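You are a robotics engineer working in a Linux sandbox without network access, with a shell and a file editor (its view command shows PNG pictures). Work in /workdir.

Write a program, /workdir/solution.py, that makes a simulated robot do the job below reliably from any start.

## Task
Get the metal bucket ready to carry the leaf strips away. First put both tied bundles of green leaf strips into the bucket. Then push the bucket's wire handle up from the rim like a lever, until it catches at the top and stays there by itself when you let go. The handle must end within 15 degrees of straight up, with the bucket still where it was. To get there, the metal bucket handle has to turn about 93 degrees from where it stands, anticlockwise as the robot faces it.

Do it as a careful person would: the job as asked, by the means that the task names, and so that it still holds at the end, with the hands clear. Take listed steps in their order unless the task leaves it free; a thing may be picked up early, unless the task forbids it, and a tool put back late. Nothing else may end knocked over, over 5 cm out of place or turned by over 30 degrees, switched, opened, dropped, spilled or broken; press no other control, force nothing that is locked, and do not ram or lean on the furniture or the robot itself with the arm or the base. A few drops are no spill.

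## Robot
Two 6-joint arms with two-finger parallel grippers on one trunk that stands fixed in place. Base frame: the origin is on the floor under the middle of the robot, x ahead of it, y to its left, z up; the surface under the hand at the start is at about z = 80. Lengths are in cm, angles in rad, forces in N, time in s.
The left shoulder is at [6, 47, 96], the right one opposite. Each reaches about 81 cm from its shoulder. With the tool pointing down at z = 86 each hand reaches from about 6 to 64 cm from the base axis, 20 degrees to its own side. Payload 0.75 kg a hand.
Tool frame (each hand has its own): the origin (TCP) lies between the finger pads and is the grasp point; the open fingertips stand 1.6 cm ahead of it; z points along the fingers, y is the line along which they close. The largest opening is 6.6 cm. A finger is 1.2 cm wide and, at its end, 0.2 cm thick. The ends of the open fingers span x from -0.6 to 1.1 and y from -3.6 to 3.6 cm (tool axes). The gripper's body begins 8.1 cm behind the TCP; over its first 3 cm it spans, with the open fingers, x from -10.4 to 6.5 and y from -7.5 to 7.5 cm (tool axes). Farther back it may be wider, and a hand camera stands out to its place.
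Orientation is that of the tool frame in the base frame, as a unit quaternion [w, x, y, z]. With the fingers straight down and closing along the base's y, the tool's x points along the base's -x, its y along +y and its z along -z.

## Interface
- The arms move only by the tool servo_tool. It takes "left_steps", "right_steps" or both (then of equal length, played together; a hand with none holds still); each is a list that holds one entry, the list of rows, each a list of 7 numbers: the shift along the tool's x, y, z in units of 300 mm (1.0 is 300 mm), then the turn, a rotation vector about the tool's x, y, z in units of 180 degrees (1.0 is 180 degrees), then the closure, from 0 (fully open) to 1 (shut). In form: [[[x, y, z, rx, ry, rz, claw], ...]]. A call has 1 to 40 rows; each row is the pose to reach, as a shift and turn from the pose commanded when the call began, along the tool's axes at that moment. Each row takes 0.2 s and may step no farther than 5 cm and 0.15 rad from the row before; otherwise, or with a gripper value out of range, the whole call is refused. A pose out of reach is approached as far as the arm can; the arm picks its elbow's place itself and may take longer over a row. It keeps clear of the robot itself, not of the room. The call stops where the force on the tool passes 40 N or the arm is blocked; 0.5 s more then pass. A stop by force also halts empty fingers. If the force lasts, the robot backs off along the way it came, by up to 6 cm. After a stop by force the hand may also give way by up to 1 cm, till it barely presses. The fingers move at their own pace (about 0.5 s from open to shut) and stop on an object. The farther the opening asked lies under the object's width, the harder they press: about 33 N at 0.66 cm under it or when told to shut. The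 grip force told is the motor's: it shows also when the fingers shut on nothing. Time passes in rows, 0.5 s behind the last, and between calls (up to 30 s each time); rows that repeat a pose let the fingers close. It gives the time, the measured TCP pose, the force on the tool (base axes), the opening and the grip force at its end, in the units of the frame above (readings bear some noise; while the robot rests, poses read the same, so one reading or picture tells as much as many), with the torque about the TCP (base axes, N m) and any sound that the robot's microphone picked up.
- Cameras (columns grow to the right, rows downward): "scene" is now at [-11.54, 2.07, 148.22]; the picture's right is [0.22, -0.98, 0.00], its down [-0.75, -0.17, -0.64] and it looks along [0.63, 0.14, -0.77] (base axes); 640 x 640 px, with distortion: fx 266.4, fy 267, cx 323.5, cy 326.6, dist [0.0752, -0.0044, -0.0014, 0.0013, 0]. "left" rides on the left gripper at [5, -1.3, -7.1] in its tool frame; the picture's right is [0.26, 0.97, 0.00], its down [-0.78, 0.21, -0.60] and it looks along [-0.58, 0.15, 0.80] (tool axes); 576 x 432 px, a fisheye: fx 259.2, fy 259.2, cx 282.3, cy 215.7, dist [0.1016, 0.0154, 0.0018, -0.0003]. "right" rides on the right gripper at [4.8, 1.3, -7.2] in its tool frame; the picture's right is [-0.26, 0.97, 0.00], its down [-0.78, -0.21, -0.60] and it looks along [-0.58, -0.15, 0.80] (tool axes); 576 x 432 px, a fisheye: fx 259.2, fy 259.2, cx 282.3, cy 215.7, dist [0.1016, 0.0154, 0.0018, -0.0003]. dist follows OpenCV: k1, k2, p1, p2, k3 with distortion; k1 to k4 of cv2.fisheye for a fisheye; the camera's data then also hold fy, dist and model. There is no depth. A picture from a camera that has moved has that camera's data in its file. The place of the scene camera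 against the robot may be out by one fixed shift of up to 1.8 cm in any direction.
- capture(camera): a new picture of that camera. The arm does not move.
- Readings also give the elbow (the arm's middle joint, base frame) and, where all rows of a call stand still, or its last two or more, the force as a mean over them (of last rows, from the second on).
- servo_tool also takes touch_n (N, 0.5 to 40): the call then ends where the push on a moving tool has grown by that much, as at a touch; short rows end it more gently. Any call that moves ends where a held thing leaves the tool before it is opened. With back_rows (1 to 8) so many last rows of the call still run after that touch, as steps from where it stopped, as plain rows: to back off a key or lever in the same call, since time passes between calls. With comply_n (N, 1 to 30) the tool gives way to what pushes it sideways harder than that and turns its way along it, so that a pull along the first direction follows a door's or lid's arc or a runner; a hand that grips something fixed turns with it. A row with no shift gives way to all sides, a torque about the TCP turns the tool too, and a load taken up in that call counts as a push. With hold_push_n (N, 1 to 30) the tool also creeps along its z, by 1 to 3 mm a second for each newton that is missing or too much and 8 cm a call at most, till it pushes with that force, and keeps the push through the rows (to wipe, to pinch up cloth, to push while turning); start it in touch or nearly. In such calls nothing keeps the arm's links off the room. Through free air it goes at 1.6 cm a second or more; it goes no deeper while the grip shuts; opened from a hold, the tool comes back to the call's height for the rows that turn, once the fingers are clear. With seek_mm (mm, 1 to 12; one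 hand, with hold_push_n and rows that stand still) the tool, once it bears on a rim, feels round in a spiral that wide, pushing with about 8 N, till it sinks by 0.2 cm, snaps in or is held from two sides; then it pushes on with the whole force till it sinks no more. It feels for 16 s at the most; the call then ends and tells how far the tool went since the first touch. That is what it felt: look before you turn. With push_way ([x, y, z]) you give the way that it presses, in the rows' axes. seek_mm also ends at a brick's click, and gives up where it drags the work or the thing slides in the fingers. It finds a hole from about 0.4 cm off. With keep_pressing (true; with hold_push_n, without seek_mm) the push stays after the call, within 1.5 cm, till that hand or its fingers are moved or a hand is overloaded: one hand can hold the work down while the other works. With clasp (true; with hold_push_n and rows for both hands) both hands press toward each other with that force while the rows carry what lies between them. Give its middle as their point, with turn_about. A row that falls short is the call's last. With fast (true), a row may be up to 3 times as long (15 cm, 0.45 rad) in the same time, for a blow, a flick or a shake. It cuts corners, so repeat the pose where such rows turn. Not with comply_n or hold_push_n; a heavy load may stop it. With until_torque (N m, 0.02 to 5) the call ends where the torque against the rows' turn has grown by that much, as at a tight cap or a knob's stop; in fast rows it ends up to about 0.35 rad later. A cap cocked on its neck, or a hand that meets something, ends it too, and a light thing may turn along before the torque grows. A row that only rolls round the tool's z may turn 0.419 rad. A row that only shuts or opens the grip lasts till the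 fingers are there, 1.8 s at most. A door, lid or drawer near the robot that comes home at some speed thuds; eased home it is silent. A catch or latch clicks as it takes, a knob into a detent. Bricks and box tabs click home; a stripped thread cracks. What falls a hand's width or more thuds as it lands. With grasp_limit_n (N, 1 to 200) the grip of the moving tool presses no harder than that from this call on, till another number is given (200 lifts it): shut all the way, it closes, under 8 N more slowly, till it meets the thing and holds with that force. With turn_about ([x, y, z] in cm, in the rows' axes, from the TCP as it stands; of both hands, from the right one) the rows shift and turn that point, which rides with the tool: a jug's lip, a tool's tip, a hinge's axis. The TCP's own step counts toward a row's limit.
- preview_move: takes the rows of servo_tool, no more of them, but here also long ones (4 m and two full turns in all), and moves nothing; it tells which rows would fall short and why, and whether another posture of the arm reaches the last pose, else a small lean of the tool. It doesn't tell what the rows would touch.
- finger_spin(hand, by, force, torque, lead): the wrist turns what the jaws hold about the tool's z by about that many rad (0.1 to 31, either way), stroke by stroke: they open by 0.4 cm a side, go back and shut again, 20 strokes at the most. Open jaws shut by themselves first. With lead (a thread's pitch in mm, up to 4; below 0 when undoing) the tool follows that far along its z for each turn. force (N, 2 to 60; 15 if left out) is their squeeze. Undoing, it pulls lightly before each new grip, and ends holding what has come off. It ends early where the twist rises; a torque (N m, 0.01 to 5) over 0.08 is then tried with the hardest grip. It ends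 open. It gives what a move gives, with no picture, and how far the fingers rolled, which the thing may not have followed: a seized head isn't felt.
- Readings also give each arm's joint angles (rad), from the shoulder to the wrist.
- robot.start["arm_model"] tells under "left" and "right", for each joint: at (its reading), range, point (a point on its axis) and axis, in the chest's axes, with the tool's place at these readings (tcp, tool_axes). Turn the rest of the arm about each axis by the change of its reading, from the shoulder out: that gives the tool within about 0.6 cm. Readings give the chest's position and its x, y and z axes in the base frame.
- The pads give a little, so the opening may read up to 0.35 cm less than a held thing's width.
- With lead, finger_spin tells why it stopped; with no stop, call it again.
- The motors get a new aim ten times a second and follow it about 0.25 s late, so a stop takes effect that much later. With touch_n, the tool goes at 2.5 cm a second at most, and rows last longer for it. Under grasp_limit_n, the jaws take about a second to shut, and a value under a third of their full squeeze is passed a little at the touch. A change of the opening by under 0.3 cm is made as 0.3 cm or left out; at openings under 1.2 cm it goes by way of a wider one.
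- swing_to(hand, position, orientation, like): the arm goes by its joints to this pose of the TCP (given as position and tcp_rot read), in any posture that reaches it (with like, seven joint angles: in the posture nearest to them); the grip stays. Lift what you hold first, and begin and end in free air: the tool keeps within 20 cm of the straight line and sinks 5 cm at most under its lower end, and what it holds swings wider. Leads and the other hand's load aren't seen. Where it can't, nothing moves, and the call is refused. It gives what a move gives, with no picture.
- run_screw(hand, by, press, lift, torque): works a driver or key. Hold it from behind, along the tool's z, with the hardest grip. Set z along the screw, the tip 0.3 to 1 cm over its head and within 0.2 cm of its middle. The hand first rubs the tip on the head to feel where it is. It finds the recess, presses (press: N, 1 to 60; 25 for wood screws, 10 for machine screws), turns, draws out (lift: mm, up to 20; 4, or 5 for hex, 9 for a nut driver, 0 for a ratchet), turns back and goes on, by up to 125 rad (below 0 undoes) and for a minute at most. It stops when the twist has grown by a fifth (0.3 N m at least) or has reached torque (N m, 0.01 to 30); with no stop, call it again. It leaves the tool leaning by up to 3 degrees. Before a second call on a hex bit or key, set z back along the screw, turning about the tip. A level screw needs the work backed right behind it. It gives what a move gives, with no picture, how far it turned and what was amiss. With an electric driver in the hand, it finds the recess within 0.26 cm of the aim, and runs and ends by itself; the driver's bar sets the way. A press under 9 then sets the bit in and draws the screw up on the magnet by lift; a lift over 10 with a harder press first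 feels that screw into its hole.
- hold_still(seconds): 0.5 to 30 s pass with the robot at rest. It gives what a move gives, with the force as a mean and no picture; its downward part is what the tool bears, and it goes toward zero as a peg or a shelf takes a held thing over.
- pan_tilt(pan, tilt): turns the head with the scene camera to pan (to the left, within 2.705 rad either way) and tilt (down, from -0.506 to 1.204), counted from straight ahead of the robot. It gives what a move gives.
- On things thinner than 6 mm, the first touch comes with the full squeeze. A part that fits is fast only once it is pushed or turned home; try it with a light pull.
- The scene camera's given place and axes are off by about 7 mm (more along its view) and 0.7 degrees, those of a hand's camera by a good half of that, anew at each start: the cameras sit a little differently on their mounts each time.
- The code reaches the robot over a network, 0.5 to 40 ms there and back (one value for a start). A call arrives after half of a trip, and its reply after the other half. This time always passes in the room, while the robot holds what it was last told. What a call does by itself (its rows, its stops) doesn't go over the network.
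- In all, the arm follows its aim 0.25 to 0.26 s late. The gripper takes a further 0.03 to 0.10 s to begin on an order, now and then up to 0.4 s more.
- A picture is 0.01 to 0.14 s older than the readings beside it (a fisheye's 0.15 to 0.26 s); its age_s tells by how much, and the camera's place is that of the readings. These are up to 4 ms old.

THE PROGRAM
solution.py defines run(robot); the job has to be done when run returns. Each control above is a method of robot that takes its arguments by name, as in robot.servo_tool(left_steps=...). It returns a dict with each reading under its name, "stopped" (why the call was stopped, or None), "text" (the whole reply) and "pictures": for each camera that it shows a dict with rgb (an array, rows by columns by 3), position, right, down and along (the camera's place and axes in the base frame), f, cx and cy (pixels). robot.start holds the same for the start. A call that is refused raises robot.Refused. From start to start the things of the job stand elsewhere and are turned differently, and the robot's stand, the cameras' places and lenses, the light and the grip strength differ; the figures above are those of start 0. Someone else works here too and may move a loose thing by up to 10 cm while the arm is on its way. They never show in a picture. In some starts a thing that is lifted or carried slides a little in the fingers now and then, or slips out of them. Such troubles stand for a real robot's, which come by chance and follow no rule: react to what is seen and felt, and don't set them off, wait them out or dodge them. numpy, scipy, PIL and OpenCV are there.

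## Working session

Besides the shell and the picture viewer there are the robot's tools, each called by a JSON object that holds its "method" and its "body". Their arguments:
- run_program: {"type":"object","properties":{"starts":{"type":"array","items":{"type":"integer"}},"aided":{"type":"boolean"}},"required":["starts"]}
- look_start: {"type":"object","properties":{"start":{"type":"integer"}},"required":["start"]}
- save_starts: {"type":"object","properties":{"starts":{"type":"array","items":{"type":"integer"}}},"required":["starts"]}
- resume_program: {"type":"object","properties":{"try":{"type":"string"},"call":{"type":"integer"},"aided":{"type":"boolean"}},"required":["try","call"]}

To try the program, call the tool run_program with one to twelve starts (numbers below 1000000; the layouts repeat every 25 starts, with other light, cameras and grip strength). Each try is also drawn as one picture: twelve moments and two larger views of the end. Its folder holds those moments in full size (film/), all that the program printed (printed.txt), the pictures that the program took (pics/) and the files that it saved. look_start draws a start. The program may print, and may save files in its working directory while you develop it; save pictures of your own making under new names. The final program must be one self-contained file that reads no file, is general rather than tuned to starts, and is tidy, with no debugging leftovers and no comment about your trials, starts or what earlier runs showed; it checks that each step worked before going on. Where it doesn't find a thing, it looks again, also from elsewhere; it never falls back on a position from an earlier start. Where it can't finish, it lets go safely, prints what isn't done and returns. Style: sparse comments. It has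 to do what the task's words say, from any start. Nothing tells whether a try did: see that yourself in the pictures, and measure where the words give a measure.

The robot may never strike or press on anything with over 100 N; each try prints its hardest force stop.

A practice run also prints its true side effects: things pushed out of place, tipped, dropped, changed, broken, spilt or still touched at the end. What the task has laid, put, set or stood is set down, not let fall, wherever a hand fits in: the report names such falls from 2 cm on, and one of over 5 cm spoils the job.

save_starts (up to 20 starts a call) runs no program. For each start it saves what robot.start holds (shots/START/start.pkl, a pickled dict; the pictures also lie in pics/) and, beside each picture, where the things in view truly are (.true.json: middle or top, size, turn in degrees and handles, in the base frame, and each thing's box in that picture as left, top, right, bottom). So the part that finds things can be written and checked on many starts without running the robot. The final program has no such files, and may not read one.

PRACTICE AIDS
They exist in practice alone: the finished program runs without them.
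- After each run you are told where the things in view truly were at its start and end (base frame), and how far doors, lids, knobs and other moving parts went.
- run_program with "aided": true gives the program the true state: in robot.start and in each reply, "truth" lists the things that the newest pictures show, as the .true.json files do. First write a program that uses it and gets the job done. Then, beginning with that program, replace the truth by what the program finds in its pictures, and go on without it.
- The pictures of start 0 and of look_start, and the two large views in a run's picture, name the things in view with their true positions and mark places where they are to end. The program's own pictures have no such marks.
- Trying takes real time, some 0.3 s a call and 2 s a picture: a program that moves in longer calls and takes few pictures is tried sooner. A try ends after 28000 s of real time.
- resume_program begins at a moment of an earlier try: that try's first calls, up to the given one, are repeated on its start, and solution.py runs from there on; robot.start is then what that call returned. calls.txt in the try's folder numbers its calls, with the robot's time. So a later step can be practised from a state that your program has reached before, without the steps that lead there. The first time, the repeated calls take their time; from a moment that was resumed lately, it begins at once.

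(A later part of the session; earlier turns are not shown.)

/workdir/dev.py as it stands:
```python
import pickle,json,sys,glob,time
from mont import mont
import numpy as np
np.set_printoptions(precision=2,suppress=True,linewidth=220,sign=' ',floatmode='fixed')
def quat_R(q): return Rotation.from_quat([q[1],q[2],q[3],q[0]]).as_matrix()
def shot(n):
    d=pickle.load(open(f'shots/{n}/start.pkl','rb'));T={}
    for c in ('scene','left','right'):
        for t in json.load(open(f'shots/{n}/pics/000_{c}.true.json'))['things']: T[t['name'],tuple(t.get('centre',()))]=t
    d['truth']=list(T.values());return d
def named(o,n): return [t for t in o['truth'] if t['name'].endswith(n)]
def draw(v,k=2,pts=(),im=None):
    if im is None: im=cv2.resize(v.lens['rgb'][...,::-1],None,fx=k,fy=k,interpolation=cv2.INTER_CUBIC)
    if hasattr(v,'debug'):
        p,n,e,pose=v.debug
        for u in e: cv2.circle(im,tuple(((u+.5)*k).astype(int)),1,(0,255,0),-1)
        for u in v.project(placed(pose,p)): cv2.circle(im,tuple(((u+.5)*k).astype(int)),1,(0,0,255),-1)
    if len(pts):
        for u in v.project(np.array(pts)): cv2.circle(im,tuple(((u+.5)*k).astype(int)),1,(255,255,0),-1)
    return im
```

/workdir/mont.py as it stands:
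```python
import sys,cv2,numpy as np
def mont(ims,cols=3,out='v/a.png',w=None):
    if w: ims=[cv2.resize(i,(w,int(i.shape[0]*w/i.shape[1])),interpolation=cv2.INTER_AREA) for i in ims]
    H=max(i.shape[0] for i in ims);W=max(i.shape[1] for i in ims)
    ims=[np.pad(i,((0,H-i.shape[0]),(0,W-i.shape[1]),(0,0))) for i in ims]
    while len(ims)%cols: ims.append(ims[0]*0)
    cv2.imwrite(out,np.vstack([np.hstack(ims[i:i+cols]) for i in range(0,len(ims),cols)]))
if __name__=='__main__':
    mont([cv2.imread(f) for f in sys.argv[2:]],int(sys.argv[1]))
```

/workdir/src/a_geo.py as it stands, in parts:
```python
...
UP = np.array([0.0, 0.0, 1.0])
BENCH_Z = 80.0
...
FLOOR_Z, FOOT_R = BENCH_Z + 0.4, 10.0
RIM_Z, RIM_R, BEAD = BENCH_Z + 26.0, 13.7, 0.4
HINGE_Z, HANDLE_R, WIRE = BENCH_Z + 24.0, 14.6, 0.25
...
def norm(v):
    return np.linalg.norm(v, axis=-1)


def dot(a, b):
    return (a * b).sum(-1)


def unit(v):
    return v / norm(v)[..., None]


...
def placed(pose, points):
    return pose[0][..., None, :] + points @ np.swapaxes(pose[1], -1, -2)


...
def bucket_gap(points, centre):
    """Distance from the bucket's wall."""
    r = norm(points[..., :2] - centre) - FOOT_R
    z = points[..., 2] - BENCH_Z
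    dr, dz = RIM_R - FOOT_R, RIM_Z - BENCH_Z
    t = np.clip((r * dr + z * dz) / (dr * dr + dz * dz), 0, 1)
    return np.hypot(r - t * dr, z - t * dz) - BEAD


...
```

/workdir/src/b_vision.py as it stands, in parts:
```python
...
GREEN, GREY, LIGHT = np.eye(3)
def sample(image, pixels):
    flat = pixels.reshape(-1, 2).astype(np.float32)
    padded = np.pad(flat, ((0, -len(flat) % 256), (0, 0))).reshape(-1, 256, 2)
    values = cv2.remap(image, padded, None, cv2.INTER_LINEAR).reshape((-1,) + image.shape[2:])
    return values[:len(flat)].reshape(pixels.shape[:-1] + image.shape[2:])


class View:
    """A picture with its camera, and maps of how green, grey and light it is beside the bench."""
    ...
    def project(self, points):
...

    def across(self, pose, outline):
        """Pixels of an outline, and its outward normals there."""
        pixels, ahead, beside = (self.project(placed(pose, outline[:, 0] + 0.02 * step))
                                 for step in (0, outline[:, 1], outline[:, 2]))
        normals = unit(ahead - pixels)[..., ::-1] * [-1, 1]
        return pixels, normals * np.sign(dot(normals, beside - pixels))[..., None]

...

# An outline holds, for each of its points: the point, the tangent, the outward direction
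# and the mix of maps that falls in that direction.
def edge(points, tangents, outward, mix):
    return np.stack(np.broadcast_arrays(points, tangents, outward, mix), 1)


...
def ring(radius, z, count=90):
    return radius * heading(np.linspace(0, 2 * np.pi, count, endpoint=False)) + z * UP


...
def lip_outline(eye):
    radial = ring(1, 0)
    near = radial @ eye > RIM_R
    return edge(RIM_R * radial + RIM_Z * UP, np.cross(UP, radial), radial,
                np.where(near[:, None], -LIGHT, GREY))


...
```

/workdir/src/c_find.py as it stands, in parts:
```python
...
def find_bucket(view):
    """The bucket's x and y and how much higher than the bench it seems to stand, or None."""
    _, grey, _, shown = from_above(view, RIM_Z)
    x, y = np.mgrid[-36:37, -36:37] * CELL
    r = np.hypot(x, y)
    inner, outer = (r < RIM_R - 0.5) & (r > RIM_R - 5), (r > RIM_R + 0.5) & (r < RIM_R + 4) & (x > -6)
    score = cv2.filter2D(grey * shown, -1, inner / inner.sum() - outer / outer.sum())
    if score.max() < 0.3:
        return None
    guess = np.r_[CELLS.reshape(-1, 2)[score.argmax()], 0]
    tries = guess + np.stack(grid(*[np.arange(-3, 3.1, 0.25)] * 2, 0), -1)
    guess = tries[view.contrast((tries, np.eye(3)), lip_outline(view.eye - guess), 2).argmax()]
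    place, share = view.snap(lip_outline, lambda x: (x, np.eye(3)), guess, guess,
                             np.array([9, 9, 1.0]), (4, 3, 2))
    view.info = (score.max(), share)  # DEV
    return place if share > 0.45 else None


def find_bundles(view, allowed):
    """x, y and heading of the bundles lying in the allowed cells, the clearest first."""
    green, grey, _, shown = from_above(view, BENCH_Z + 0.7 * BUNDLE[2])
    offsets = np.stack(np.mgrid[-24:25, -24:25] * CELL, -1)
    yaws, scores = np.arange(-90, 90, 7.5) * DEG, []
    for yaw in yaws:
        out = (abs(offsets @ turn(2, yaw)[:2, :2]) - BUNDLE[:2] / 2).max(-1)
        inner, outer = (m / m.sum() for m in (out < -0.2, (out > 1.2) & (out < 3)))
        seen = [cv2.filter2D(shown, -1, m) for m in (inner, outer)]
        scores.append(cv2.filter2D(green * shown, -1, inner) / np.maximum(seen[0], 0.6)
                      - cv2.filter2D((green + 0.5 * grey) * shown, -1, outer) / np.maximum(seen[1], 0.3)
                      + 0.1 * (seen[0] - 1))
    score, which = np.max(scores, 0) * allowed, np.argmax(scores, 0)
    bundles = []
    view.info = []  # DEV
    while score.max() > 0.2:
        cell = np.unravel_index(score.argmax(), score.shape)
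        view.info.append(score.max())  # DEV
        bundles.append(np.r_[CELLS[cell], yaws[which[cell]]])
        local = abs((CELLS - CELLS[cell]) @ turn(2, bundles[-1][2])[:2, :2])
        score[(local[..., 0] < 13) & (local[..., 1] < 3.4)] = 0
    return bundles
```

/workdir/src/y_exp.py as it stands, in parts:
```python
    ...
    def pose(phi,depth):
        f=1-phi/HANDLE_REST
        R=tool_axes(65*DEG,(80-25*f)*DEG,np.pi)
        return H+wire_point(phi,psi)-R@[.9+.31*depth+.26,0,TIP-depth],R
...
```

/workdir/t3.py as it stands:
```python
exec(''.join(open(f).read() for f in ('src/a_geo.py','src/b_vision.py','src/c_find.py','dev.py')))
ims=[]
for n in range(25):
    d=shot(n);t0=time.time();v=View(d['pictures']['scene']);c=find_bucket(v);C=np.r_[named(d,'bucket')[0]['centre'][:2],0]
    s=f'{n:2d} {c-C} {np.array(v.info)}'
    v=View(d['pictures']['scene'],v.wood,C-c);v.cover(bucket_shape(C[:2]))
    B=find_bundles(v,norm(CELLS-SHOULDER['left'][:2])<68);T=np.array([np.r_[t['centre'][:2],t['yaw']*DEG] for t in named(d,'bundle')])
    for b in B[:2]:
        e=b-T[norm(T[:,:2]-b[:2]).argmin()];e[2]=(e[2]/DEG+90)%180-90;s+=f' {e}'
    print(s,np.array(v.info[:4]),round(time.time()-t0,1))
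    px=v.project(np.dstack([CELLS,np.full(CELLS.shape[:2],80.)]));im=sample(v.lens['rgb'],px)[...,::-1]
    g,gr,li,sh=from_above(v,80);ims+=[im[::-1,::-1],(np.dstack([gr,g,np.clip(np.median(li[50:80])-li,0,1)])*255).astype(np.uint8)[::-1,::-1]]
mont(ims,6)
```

View /workdir/v/a.png

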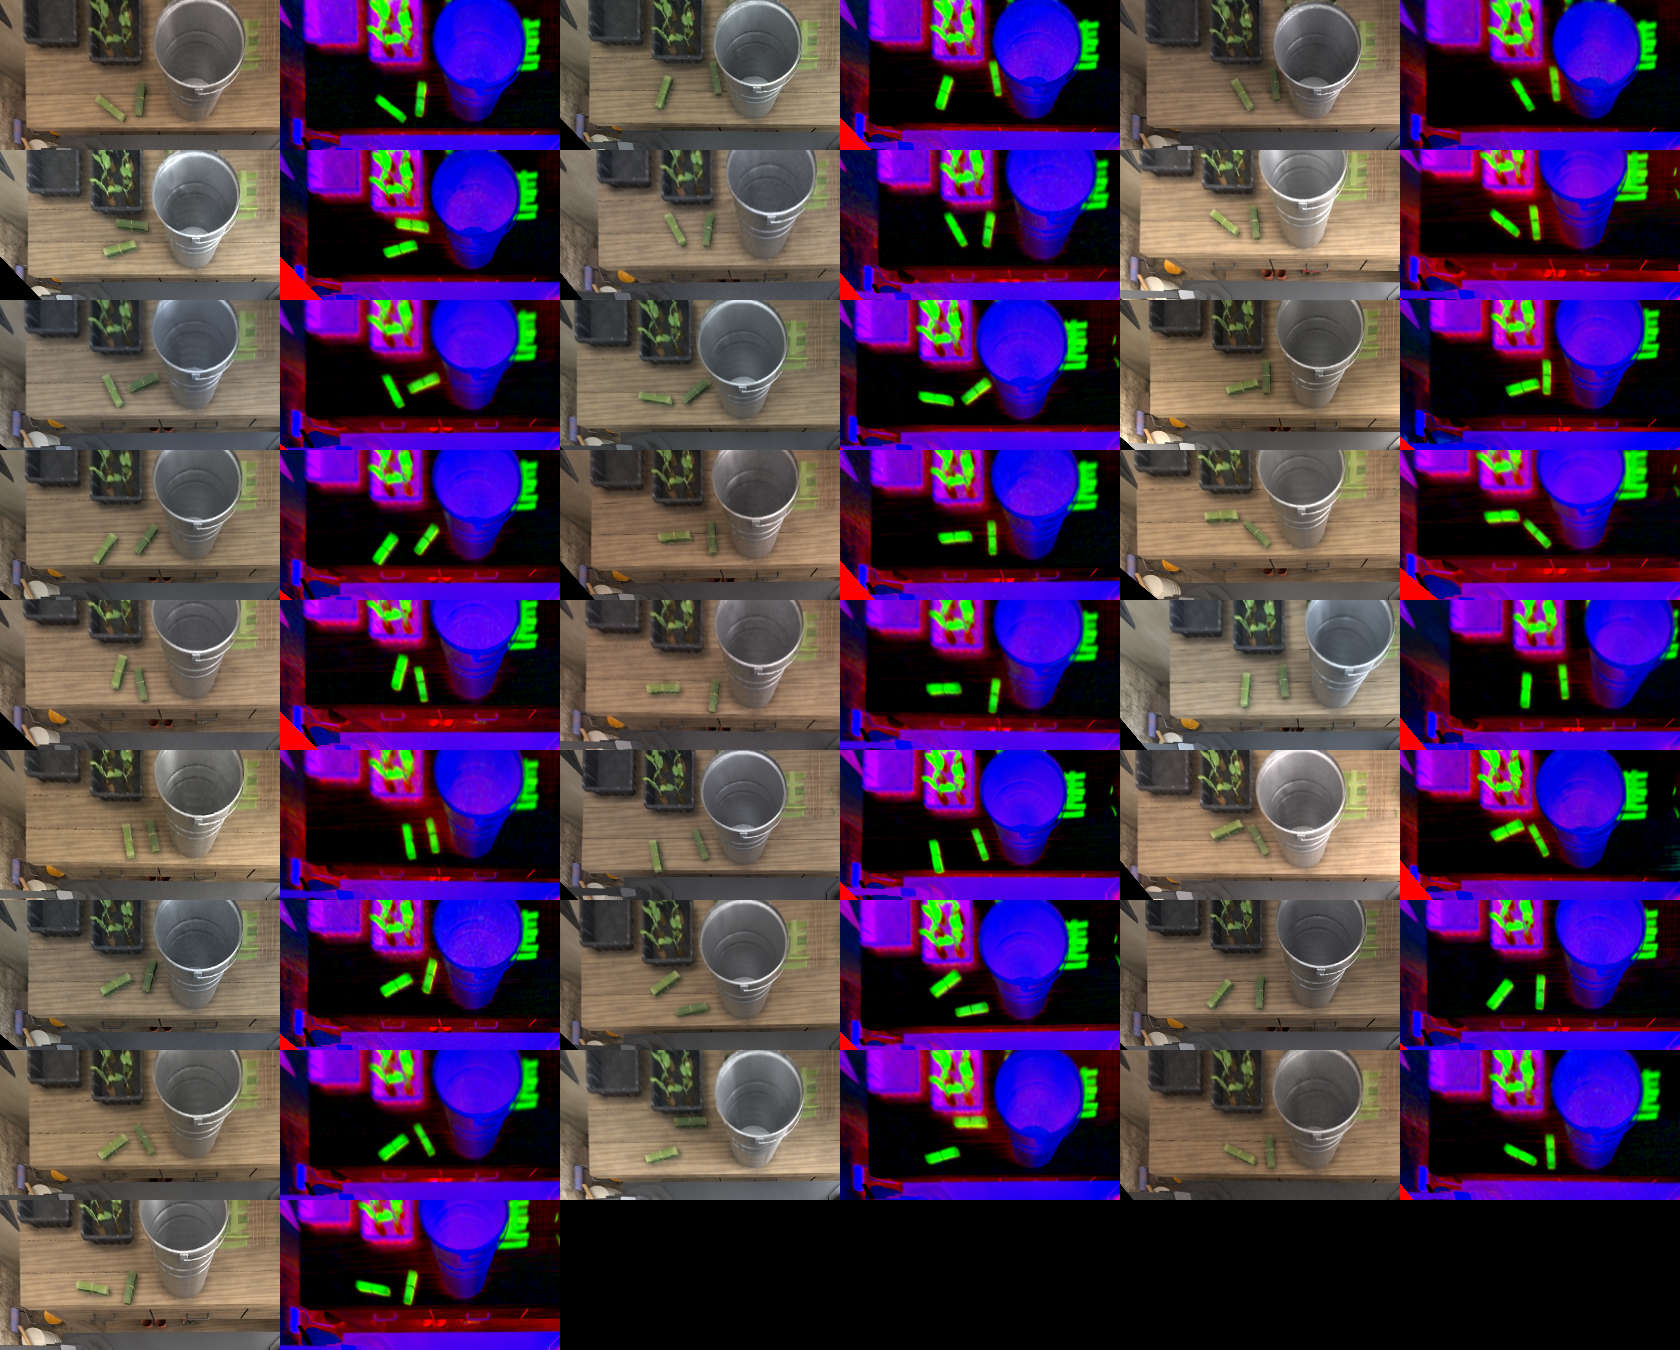

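```bash
cd /workdir && cat > t4.py <<'E'
exec(''.join(open(f).read() for f in ('src/a_geo.py','src/b_vision.py','src/c_find.py','dev.py')))
ims=[]
for n in map(int,sys.argv[1:]):
    d=shot(n);v=View(d['pictures']['scene']);c=find_bucket(v);u=(v.project(c+RIM_Z*UP)*4).astype(int)
    ims.append(draw(v,4)[u[1]-220:u[1]+260,u[0]-310:u[0]+310])
    g=cv2.resize((v.maps[...,1]*255).astype(np.uint8),None,fx=4,fy=4);ims.append(np.dstack([g]*3)[u[1]-220:u[1]+260,u[0]-310:u[0]+310])
mont(ims[::2]+ims[1::2],3)
E
python t4.py 0 16 19
```

```text
(no output)
```

View /workdir/v/a.png

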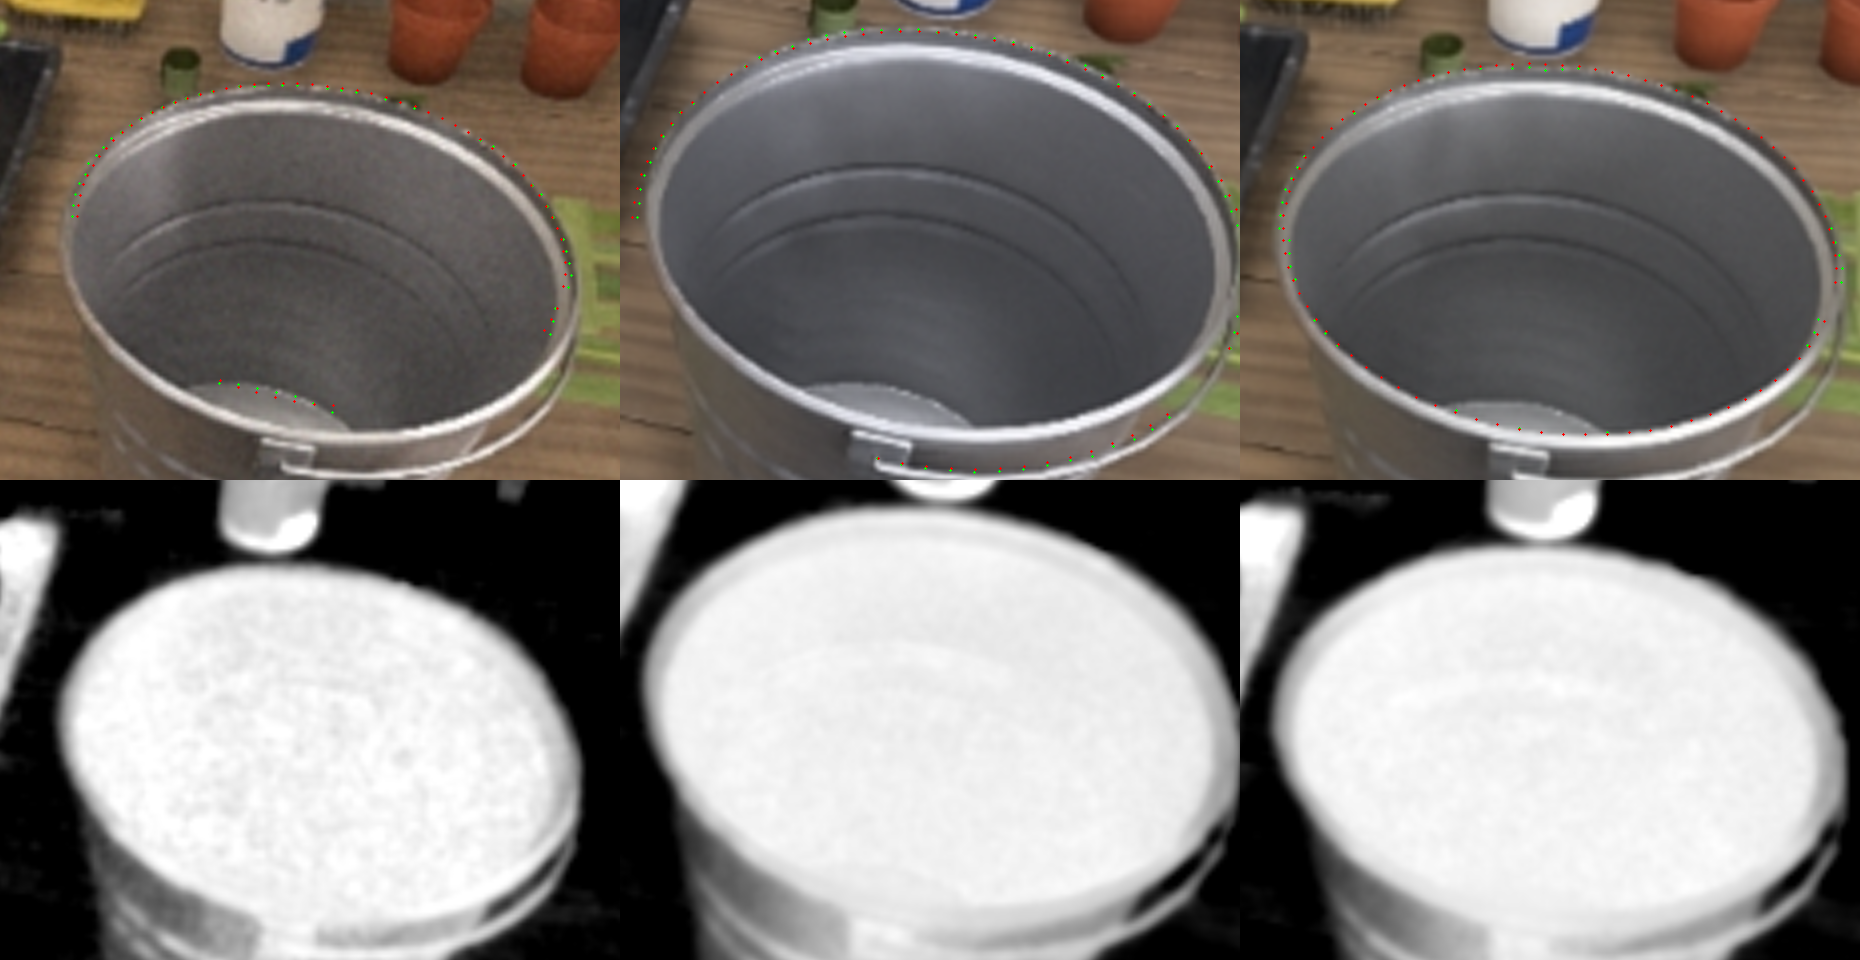

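```bash
cd /workdir && python - <<'E'
s=open('src/b_vision.py').read()
a=s.index('    def across(self');b=s.index('# An outline holds')
s=s[:a]+'''    def outline_at(self, outline_from, pose):
        """A model's outline as seen from here: points, outward normals in the picture, mixes."""
        points, tangents, outward, mixes = np.moveaxis(
            outline_from((self.eye - pose[0]) @ pose[1]), 1, 0)
        pixels, ahead, beside = (self.project(placed(pose, points + 0.02 * step))
                                 for step in (0, tangents, outward))
        normals = unit(ahead - pixels)[:, ::-1] * [-1, 1]
        return points, normals * np.sign(dot(normals, beside - pixels))[:, None], mixes

    def contrast(self, pixels, normals, mixes, width):
        falls = []
        for step in (width * normals, 0.4 * width * normals):
            inner, outer = pixels - step, pixels + step
            fall = dot(sample(self.maps, inner) - sample(self.maps, outer), mixes).clip(-0.8, 0.8)
            falls.append(fall * sample(self.shown, inner) * sample(self.shown, outer))
        return np.mean(falls, (0, -1))

    def fit(self, outline_from, pose_of, mean, spread, widest):
        """Find a model's parameters near mean, by its outline's contrast from coarse to fine.

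        Returns them with the share of the visible outline that lies on an edge.
        """
        mean, spread = np.broadcast_arrays(np.asarray(mean, float), np.asarray(spread, float))
        rng = np.random.default_rng(0)
        best, tries = mean, mean + 1.3 * spread * rng.normal(size=(2000, len(mean)))
        for width in np.geomspace(widest, 3, 8):
            points, normals, mixes = self.outline_at(outline_from, pose_of(best))
            score = self.contrast(self.project(placed(pose_of(tries), points)), normals, mixes, width)
            elite = tries[np.argsort(0.003 * norm((tries - mean) / spread) ** 2 - score)[:60]]
            best, (a, b, c) = elite[0], elite[rng.integers(60, size=(3, 500))]
            tries = np.vstack([elite, a + 0.7 * (b - c)])
        for reach in (5, 3, 3):
            best, share = self.snap(outline_from, pose_of, best, mean, spread, reach)
        return best, share

    def snap(self, outline_from, pose_of, x, mean, spread, reach):
        points, normals, mixes = self.outline_at(outline_from, pose_of(x))
        pixels = self.project(placed(pose_of(x), points))
        offsets = np.arange(-reach - 2, reach + 2.1, 0.5)
        probes = pixels[:, None] + offsets[:, None] * normals[:, None]
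        values = dot(sample(self.maps, probes), mixes[:, None])
        shown = sample(self.shown, probes).min(1) > 0.99
        fall = sum(values[:, k:k - 8] - np.roll(values, k, 1)[:, 8:] for k in range(3)) / 3
        offsets = offsets[4:-4]
        nearest = offsets[(fall * (1 - 0.4 * (offsets / reach) ** 2)).argmax(1)]
        found = shown & (fall.max(1) > 0.15) & (abs(nearest) < reach)
        if found.sum() < 10:
            return x, 0.0
        targets = (pixels + nearest[:, None] * normals)[found]
        points, normals = points[found], normals[found]

        def misses(y):
            return dot(self.project(placed(pose_of(y), points)) - targets, normals)

        def residuals(y):
            miss = misses(y)
            return np.r_[miss / np.sqrt(1 + abs(miss) / (0.2 * reach)) / 3, (y - mean) / spread]

        x = least_squares(residuals, x, x_scale=spread, max_nfev=15).x
        self.debug = (points, normals, targets, pose_of(x))  # DEV
        return x, (abs(misses(x)) < 0.6 * reach).sum() / shown.sum()


'''+s[b:]
s=s.replace('''    radial = ring(1, 0)
    near = radial @ eye > RIM_R
    return edge(RIM_R * radial + RIM_Z * UP, np.cross(UP, radial), radial,
                np.where(near[:, None], -LIGHT, GREY))''','''    """The near lip is bright against the inside, the far lip grey against the room."""
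    radial = ring(1, 0)
    near = (radial @ eye > RIM_R)[:, None]
    return edge((RIM_R - LIP * near) * radial + RIM_Z * UP, np.cross(UP, radial), radial,
                np.where(near, -LIGHT, GREY))''')
open('src/b_vision.py','w').write(s)
s=open('src/a_geo.py').read()
s=s.replace("RIM_Z, RIM_R, BEAD = BENCH_Z + 26.0, 13.7, 0.4","RIM_Z, RIM_R, LIP = BENCH_Z + 26.0, 13.8, 0.3")
s=s.replace('''    dr, dz = RIM_R - FOOT_R, RIM_Z - BENCH_Z''','''    dr, dz = RIM_R - 0.4 - FOOT_R, RIM_Z - 0.4 - BENCH_Z''').replace("z - t * dz) - BEAD","z - t * dz) - 0.4")
open('src/a_geo.py','w').write(s)
s=open('src/c_find.py').read()
a=s.index('    tries = guess +');b=s.index('    view.info = (score')
s=s[:a]+'''    place, share = view.fit(lip_outline, lambda x: (x, np.eye(3)), guess, [2.5, 2, 1], 8)
'''+s[b:]
s=s.replace('(green + 0.5 * grey)','(green + grey).clip(0, 1)').replace('share > 0.45','share > 0.65')
open('src/c_find.py','w').write(s)
E
python t3.py
```

```text
 0 [-0.55 -0.56  1.58] [ 0.85  0.92] [-0.10 -0.10  1.50] [-0.10 -0.30 -0.50] [ 0.91  0.79  0.29  0.24] 0.8
 1 [ 0.26  0.15  0.15] [ 0.83  0.98] [ 0.00 -0.20  4.00] [-0.10 -0.10 -2.50] [ 0.92  0.75  0.26  0.26] 0.7
 2 [-1.46  1.65 -0.11] [ 0.83  0.93] [-0.20  0.40  0.00] [-0.60  0.40  1.50] [ 0.90  0.73  0.31  0.23] 0.7
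 3 [-0.09  1.29  0.08] [ 0.79  0.93] [-0.60  0.00  0.00] [-0.50  0.20  0.50] [ 0.92  0.81  0.33  0.33] 0.7
 4 [ 2.47  1.41  0.75] [ 0.84  0.94] [-1.30  0.00  2.00] [-1.30  0.30  2.50] [ 0.88  0.80  0.24] 0.8
 5 [ 1.60  0.06 -0.67] [ 0.69  0.88] [ 0.20  0.10  1.50] [-0.30 -0.30  0.50] [ 0.91  0.82  0.26  0.25] 0.7
 6 [-0.26  1.97 -0.05] [ 0.78  0.92] [-0.80  0.40  5.00] [-1.10  0.60 -0.50] [ 0.91  0.82  0.29  0.27] 0.7
 7 [-1.08  0.20  0.78] [ 0.76  0.98] [-0.30  0.40  2.50] [-0.30 -0.20 -0.50] [ 0.93  0.84  0.33  0.31] 0.7
 8 [ 0.57 -1.31  0.87] [ 0.81  0.90] [-0.60  0.80  0.00] [-0.50  0.00  0.00] [ 0.83  0.77  0.37  0.25] 0.7
 9 [-1.03  0.36  0.50] [ 0.82  0.97] [-0.90  0.70 -1.50] [-0.90  0.40 -0.50] [ 0.88  0.86  0.27  0.25] 0.7
10 [ 1.47  0.95 -0.80] [ 0.75  0.90] [-1.10 -0.70 -3.00] [-1.10 -0.50 -2.00] [ 0.91  0.78  0.27  0.26] 0.7
11 [ 0.22  0.61  0.55] [ 0.74  0.92] [-0.50  0.70 -3.00] [-0.70  0.10  1.00] [ 0.89  0.81  0.27  0.23] 0.7
12 [ 0.89  1.70  0.99] [ 0.82  0.94] [-0.20  0.70  1.00] [-0.20  0.50 -2.50] [ 0.91  0.81  0.41  0.33] 0.7
13 [ 0.68 -0.39 -0.05] [ 0.80  0.90] [ 0.40  0.90 -3.00] [ 0.20  0.20 -0.50] [ 0.89  0.82  0.28  0.28] 0.7
14 [ 0.80 -0.77  0.44] [ 0.81  0.90] [-0.30 -0.10  6.00] [-0.40 -0.10  1.50] [ 0.91  0.81  0.25  0.24] 0.7
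15 [ 1.57 -0.88  0.57] [ 0.79  0.88] [ 0.20  0.50 -2.50] [ 0.10  0.40  3.00] [ 0.91  0.76  0.28  0.28] 0.7
16 [-1.17 -0.73 -1.43] [ 0.72  0.99] [ 0.10  0.30  4.00] [-0.60  0.10  2.50] [ 0.90  0.81  0.24  0.23] 0.7
17 [ 0.29  0.84  0.11] [ 0.68  0.94] [ 0.00  0.60 -0.50] [-0.40 -0.20  2.00] [ 0.86  0.74  0.37  0.33] 0.7
18 [-0.77  0.29  0.86] [ 0.82  0.90] [-0.40  0.10  2.00] [-0.80  0.20 -1.00] [ 0.89  0.81  0.31  0.27] 0.7
19 [ 1.12 -0.98  0.09] [ 0.78  0.98] [-0.90 -0.50 -2.50] [-1.30 -0.30  1.50] [ 0.85  0.83  0.27  0.26] 0.7
20 [-0.09 -1.68  1.16] [ 0.84  0.93] [ 0.00  0.20  2.50] [-0.20  0.20  3.00] [ 0.90  0.83  0.26  0.25] 0.7
21 [ 1.38 -0.32  0.06] [ 0.79  0.91] [-0.70 -0.10  0.50] [-0.90 -0.10  2.00] [ 0.86  0.77  0.27  0.26] 0.7
22 [-0.74 -0.36  1.07] [ 0.86  0.91] [-0.50 -0.10  1.00] [-0.20  0.00  0.00] [ 0.91  0.73  0.27  0.26] 0.7
23 [ 0.77 -0.59  0.65] [ 0.79  0.89] [ 0.10 -0.10  3.50] [-0.50  0.10  3.50] [ 0.91  0.79  0.27  0.26] 0.7
24 [ 1.62 -0.77  1.13] [ 0.76  0.89] [-0.50 -0.20 -3.00] [-0.80  0.00  4.50] [ 0.90  0.86  0.26  0.24] 0.7
```

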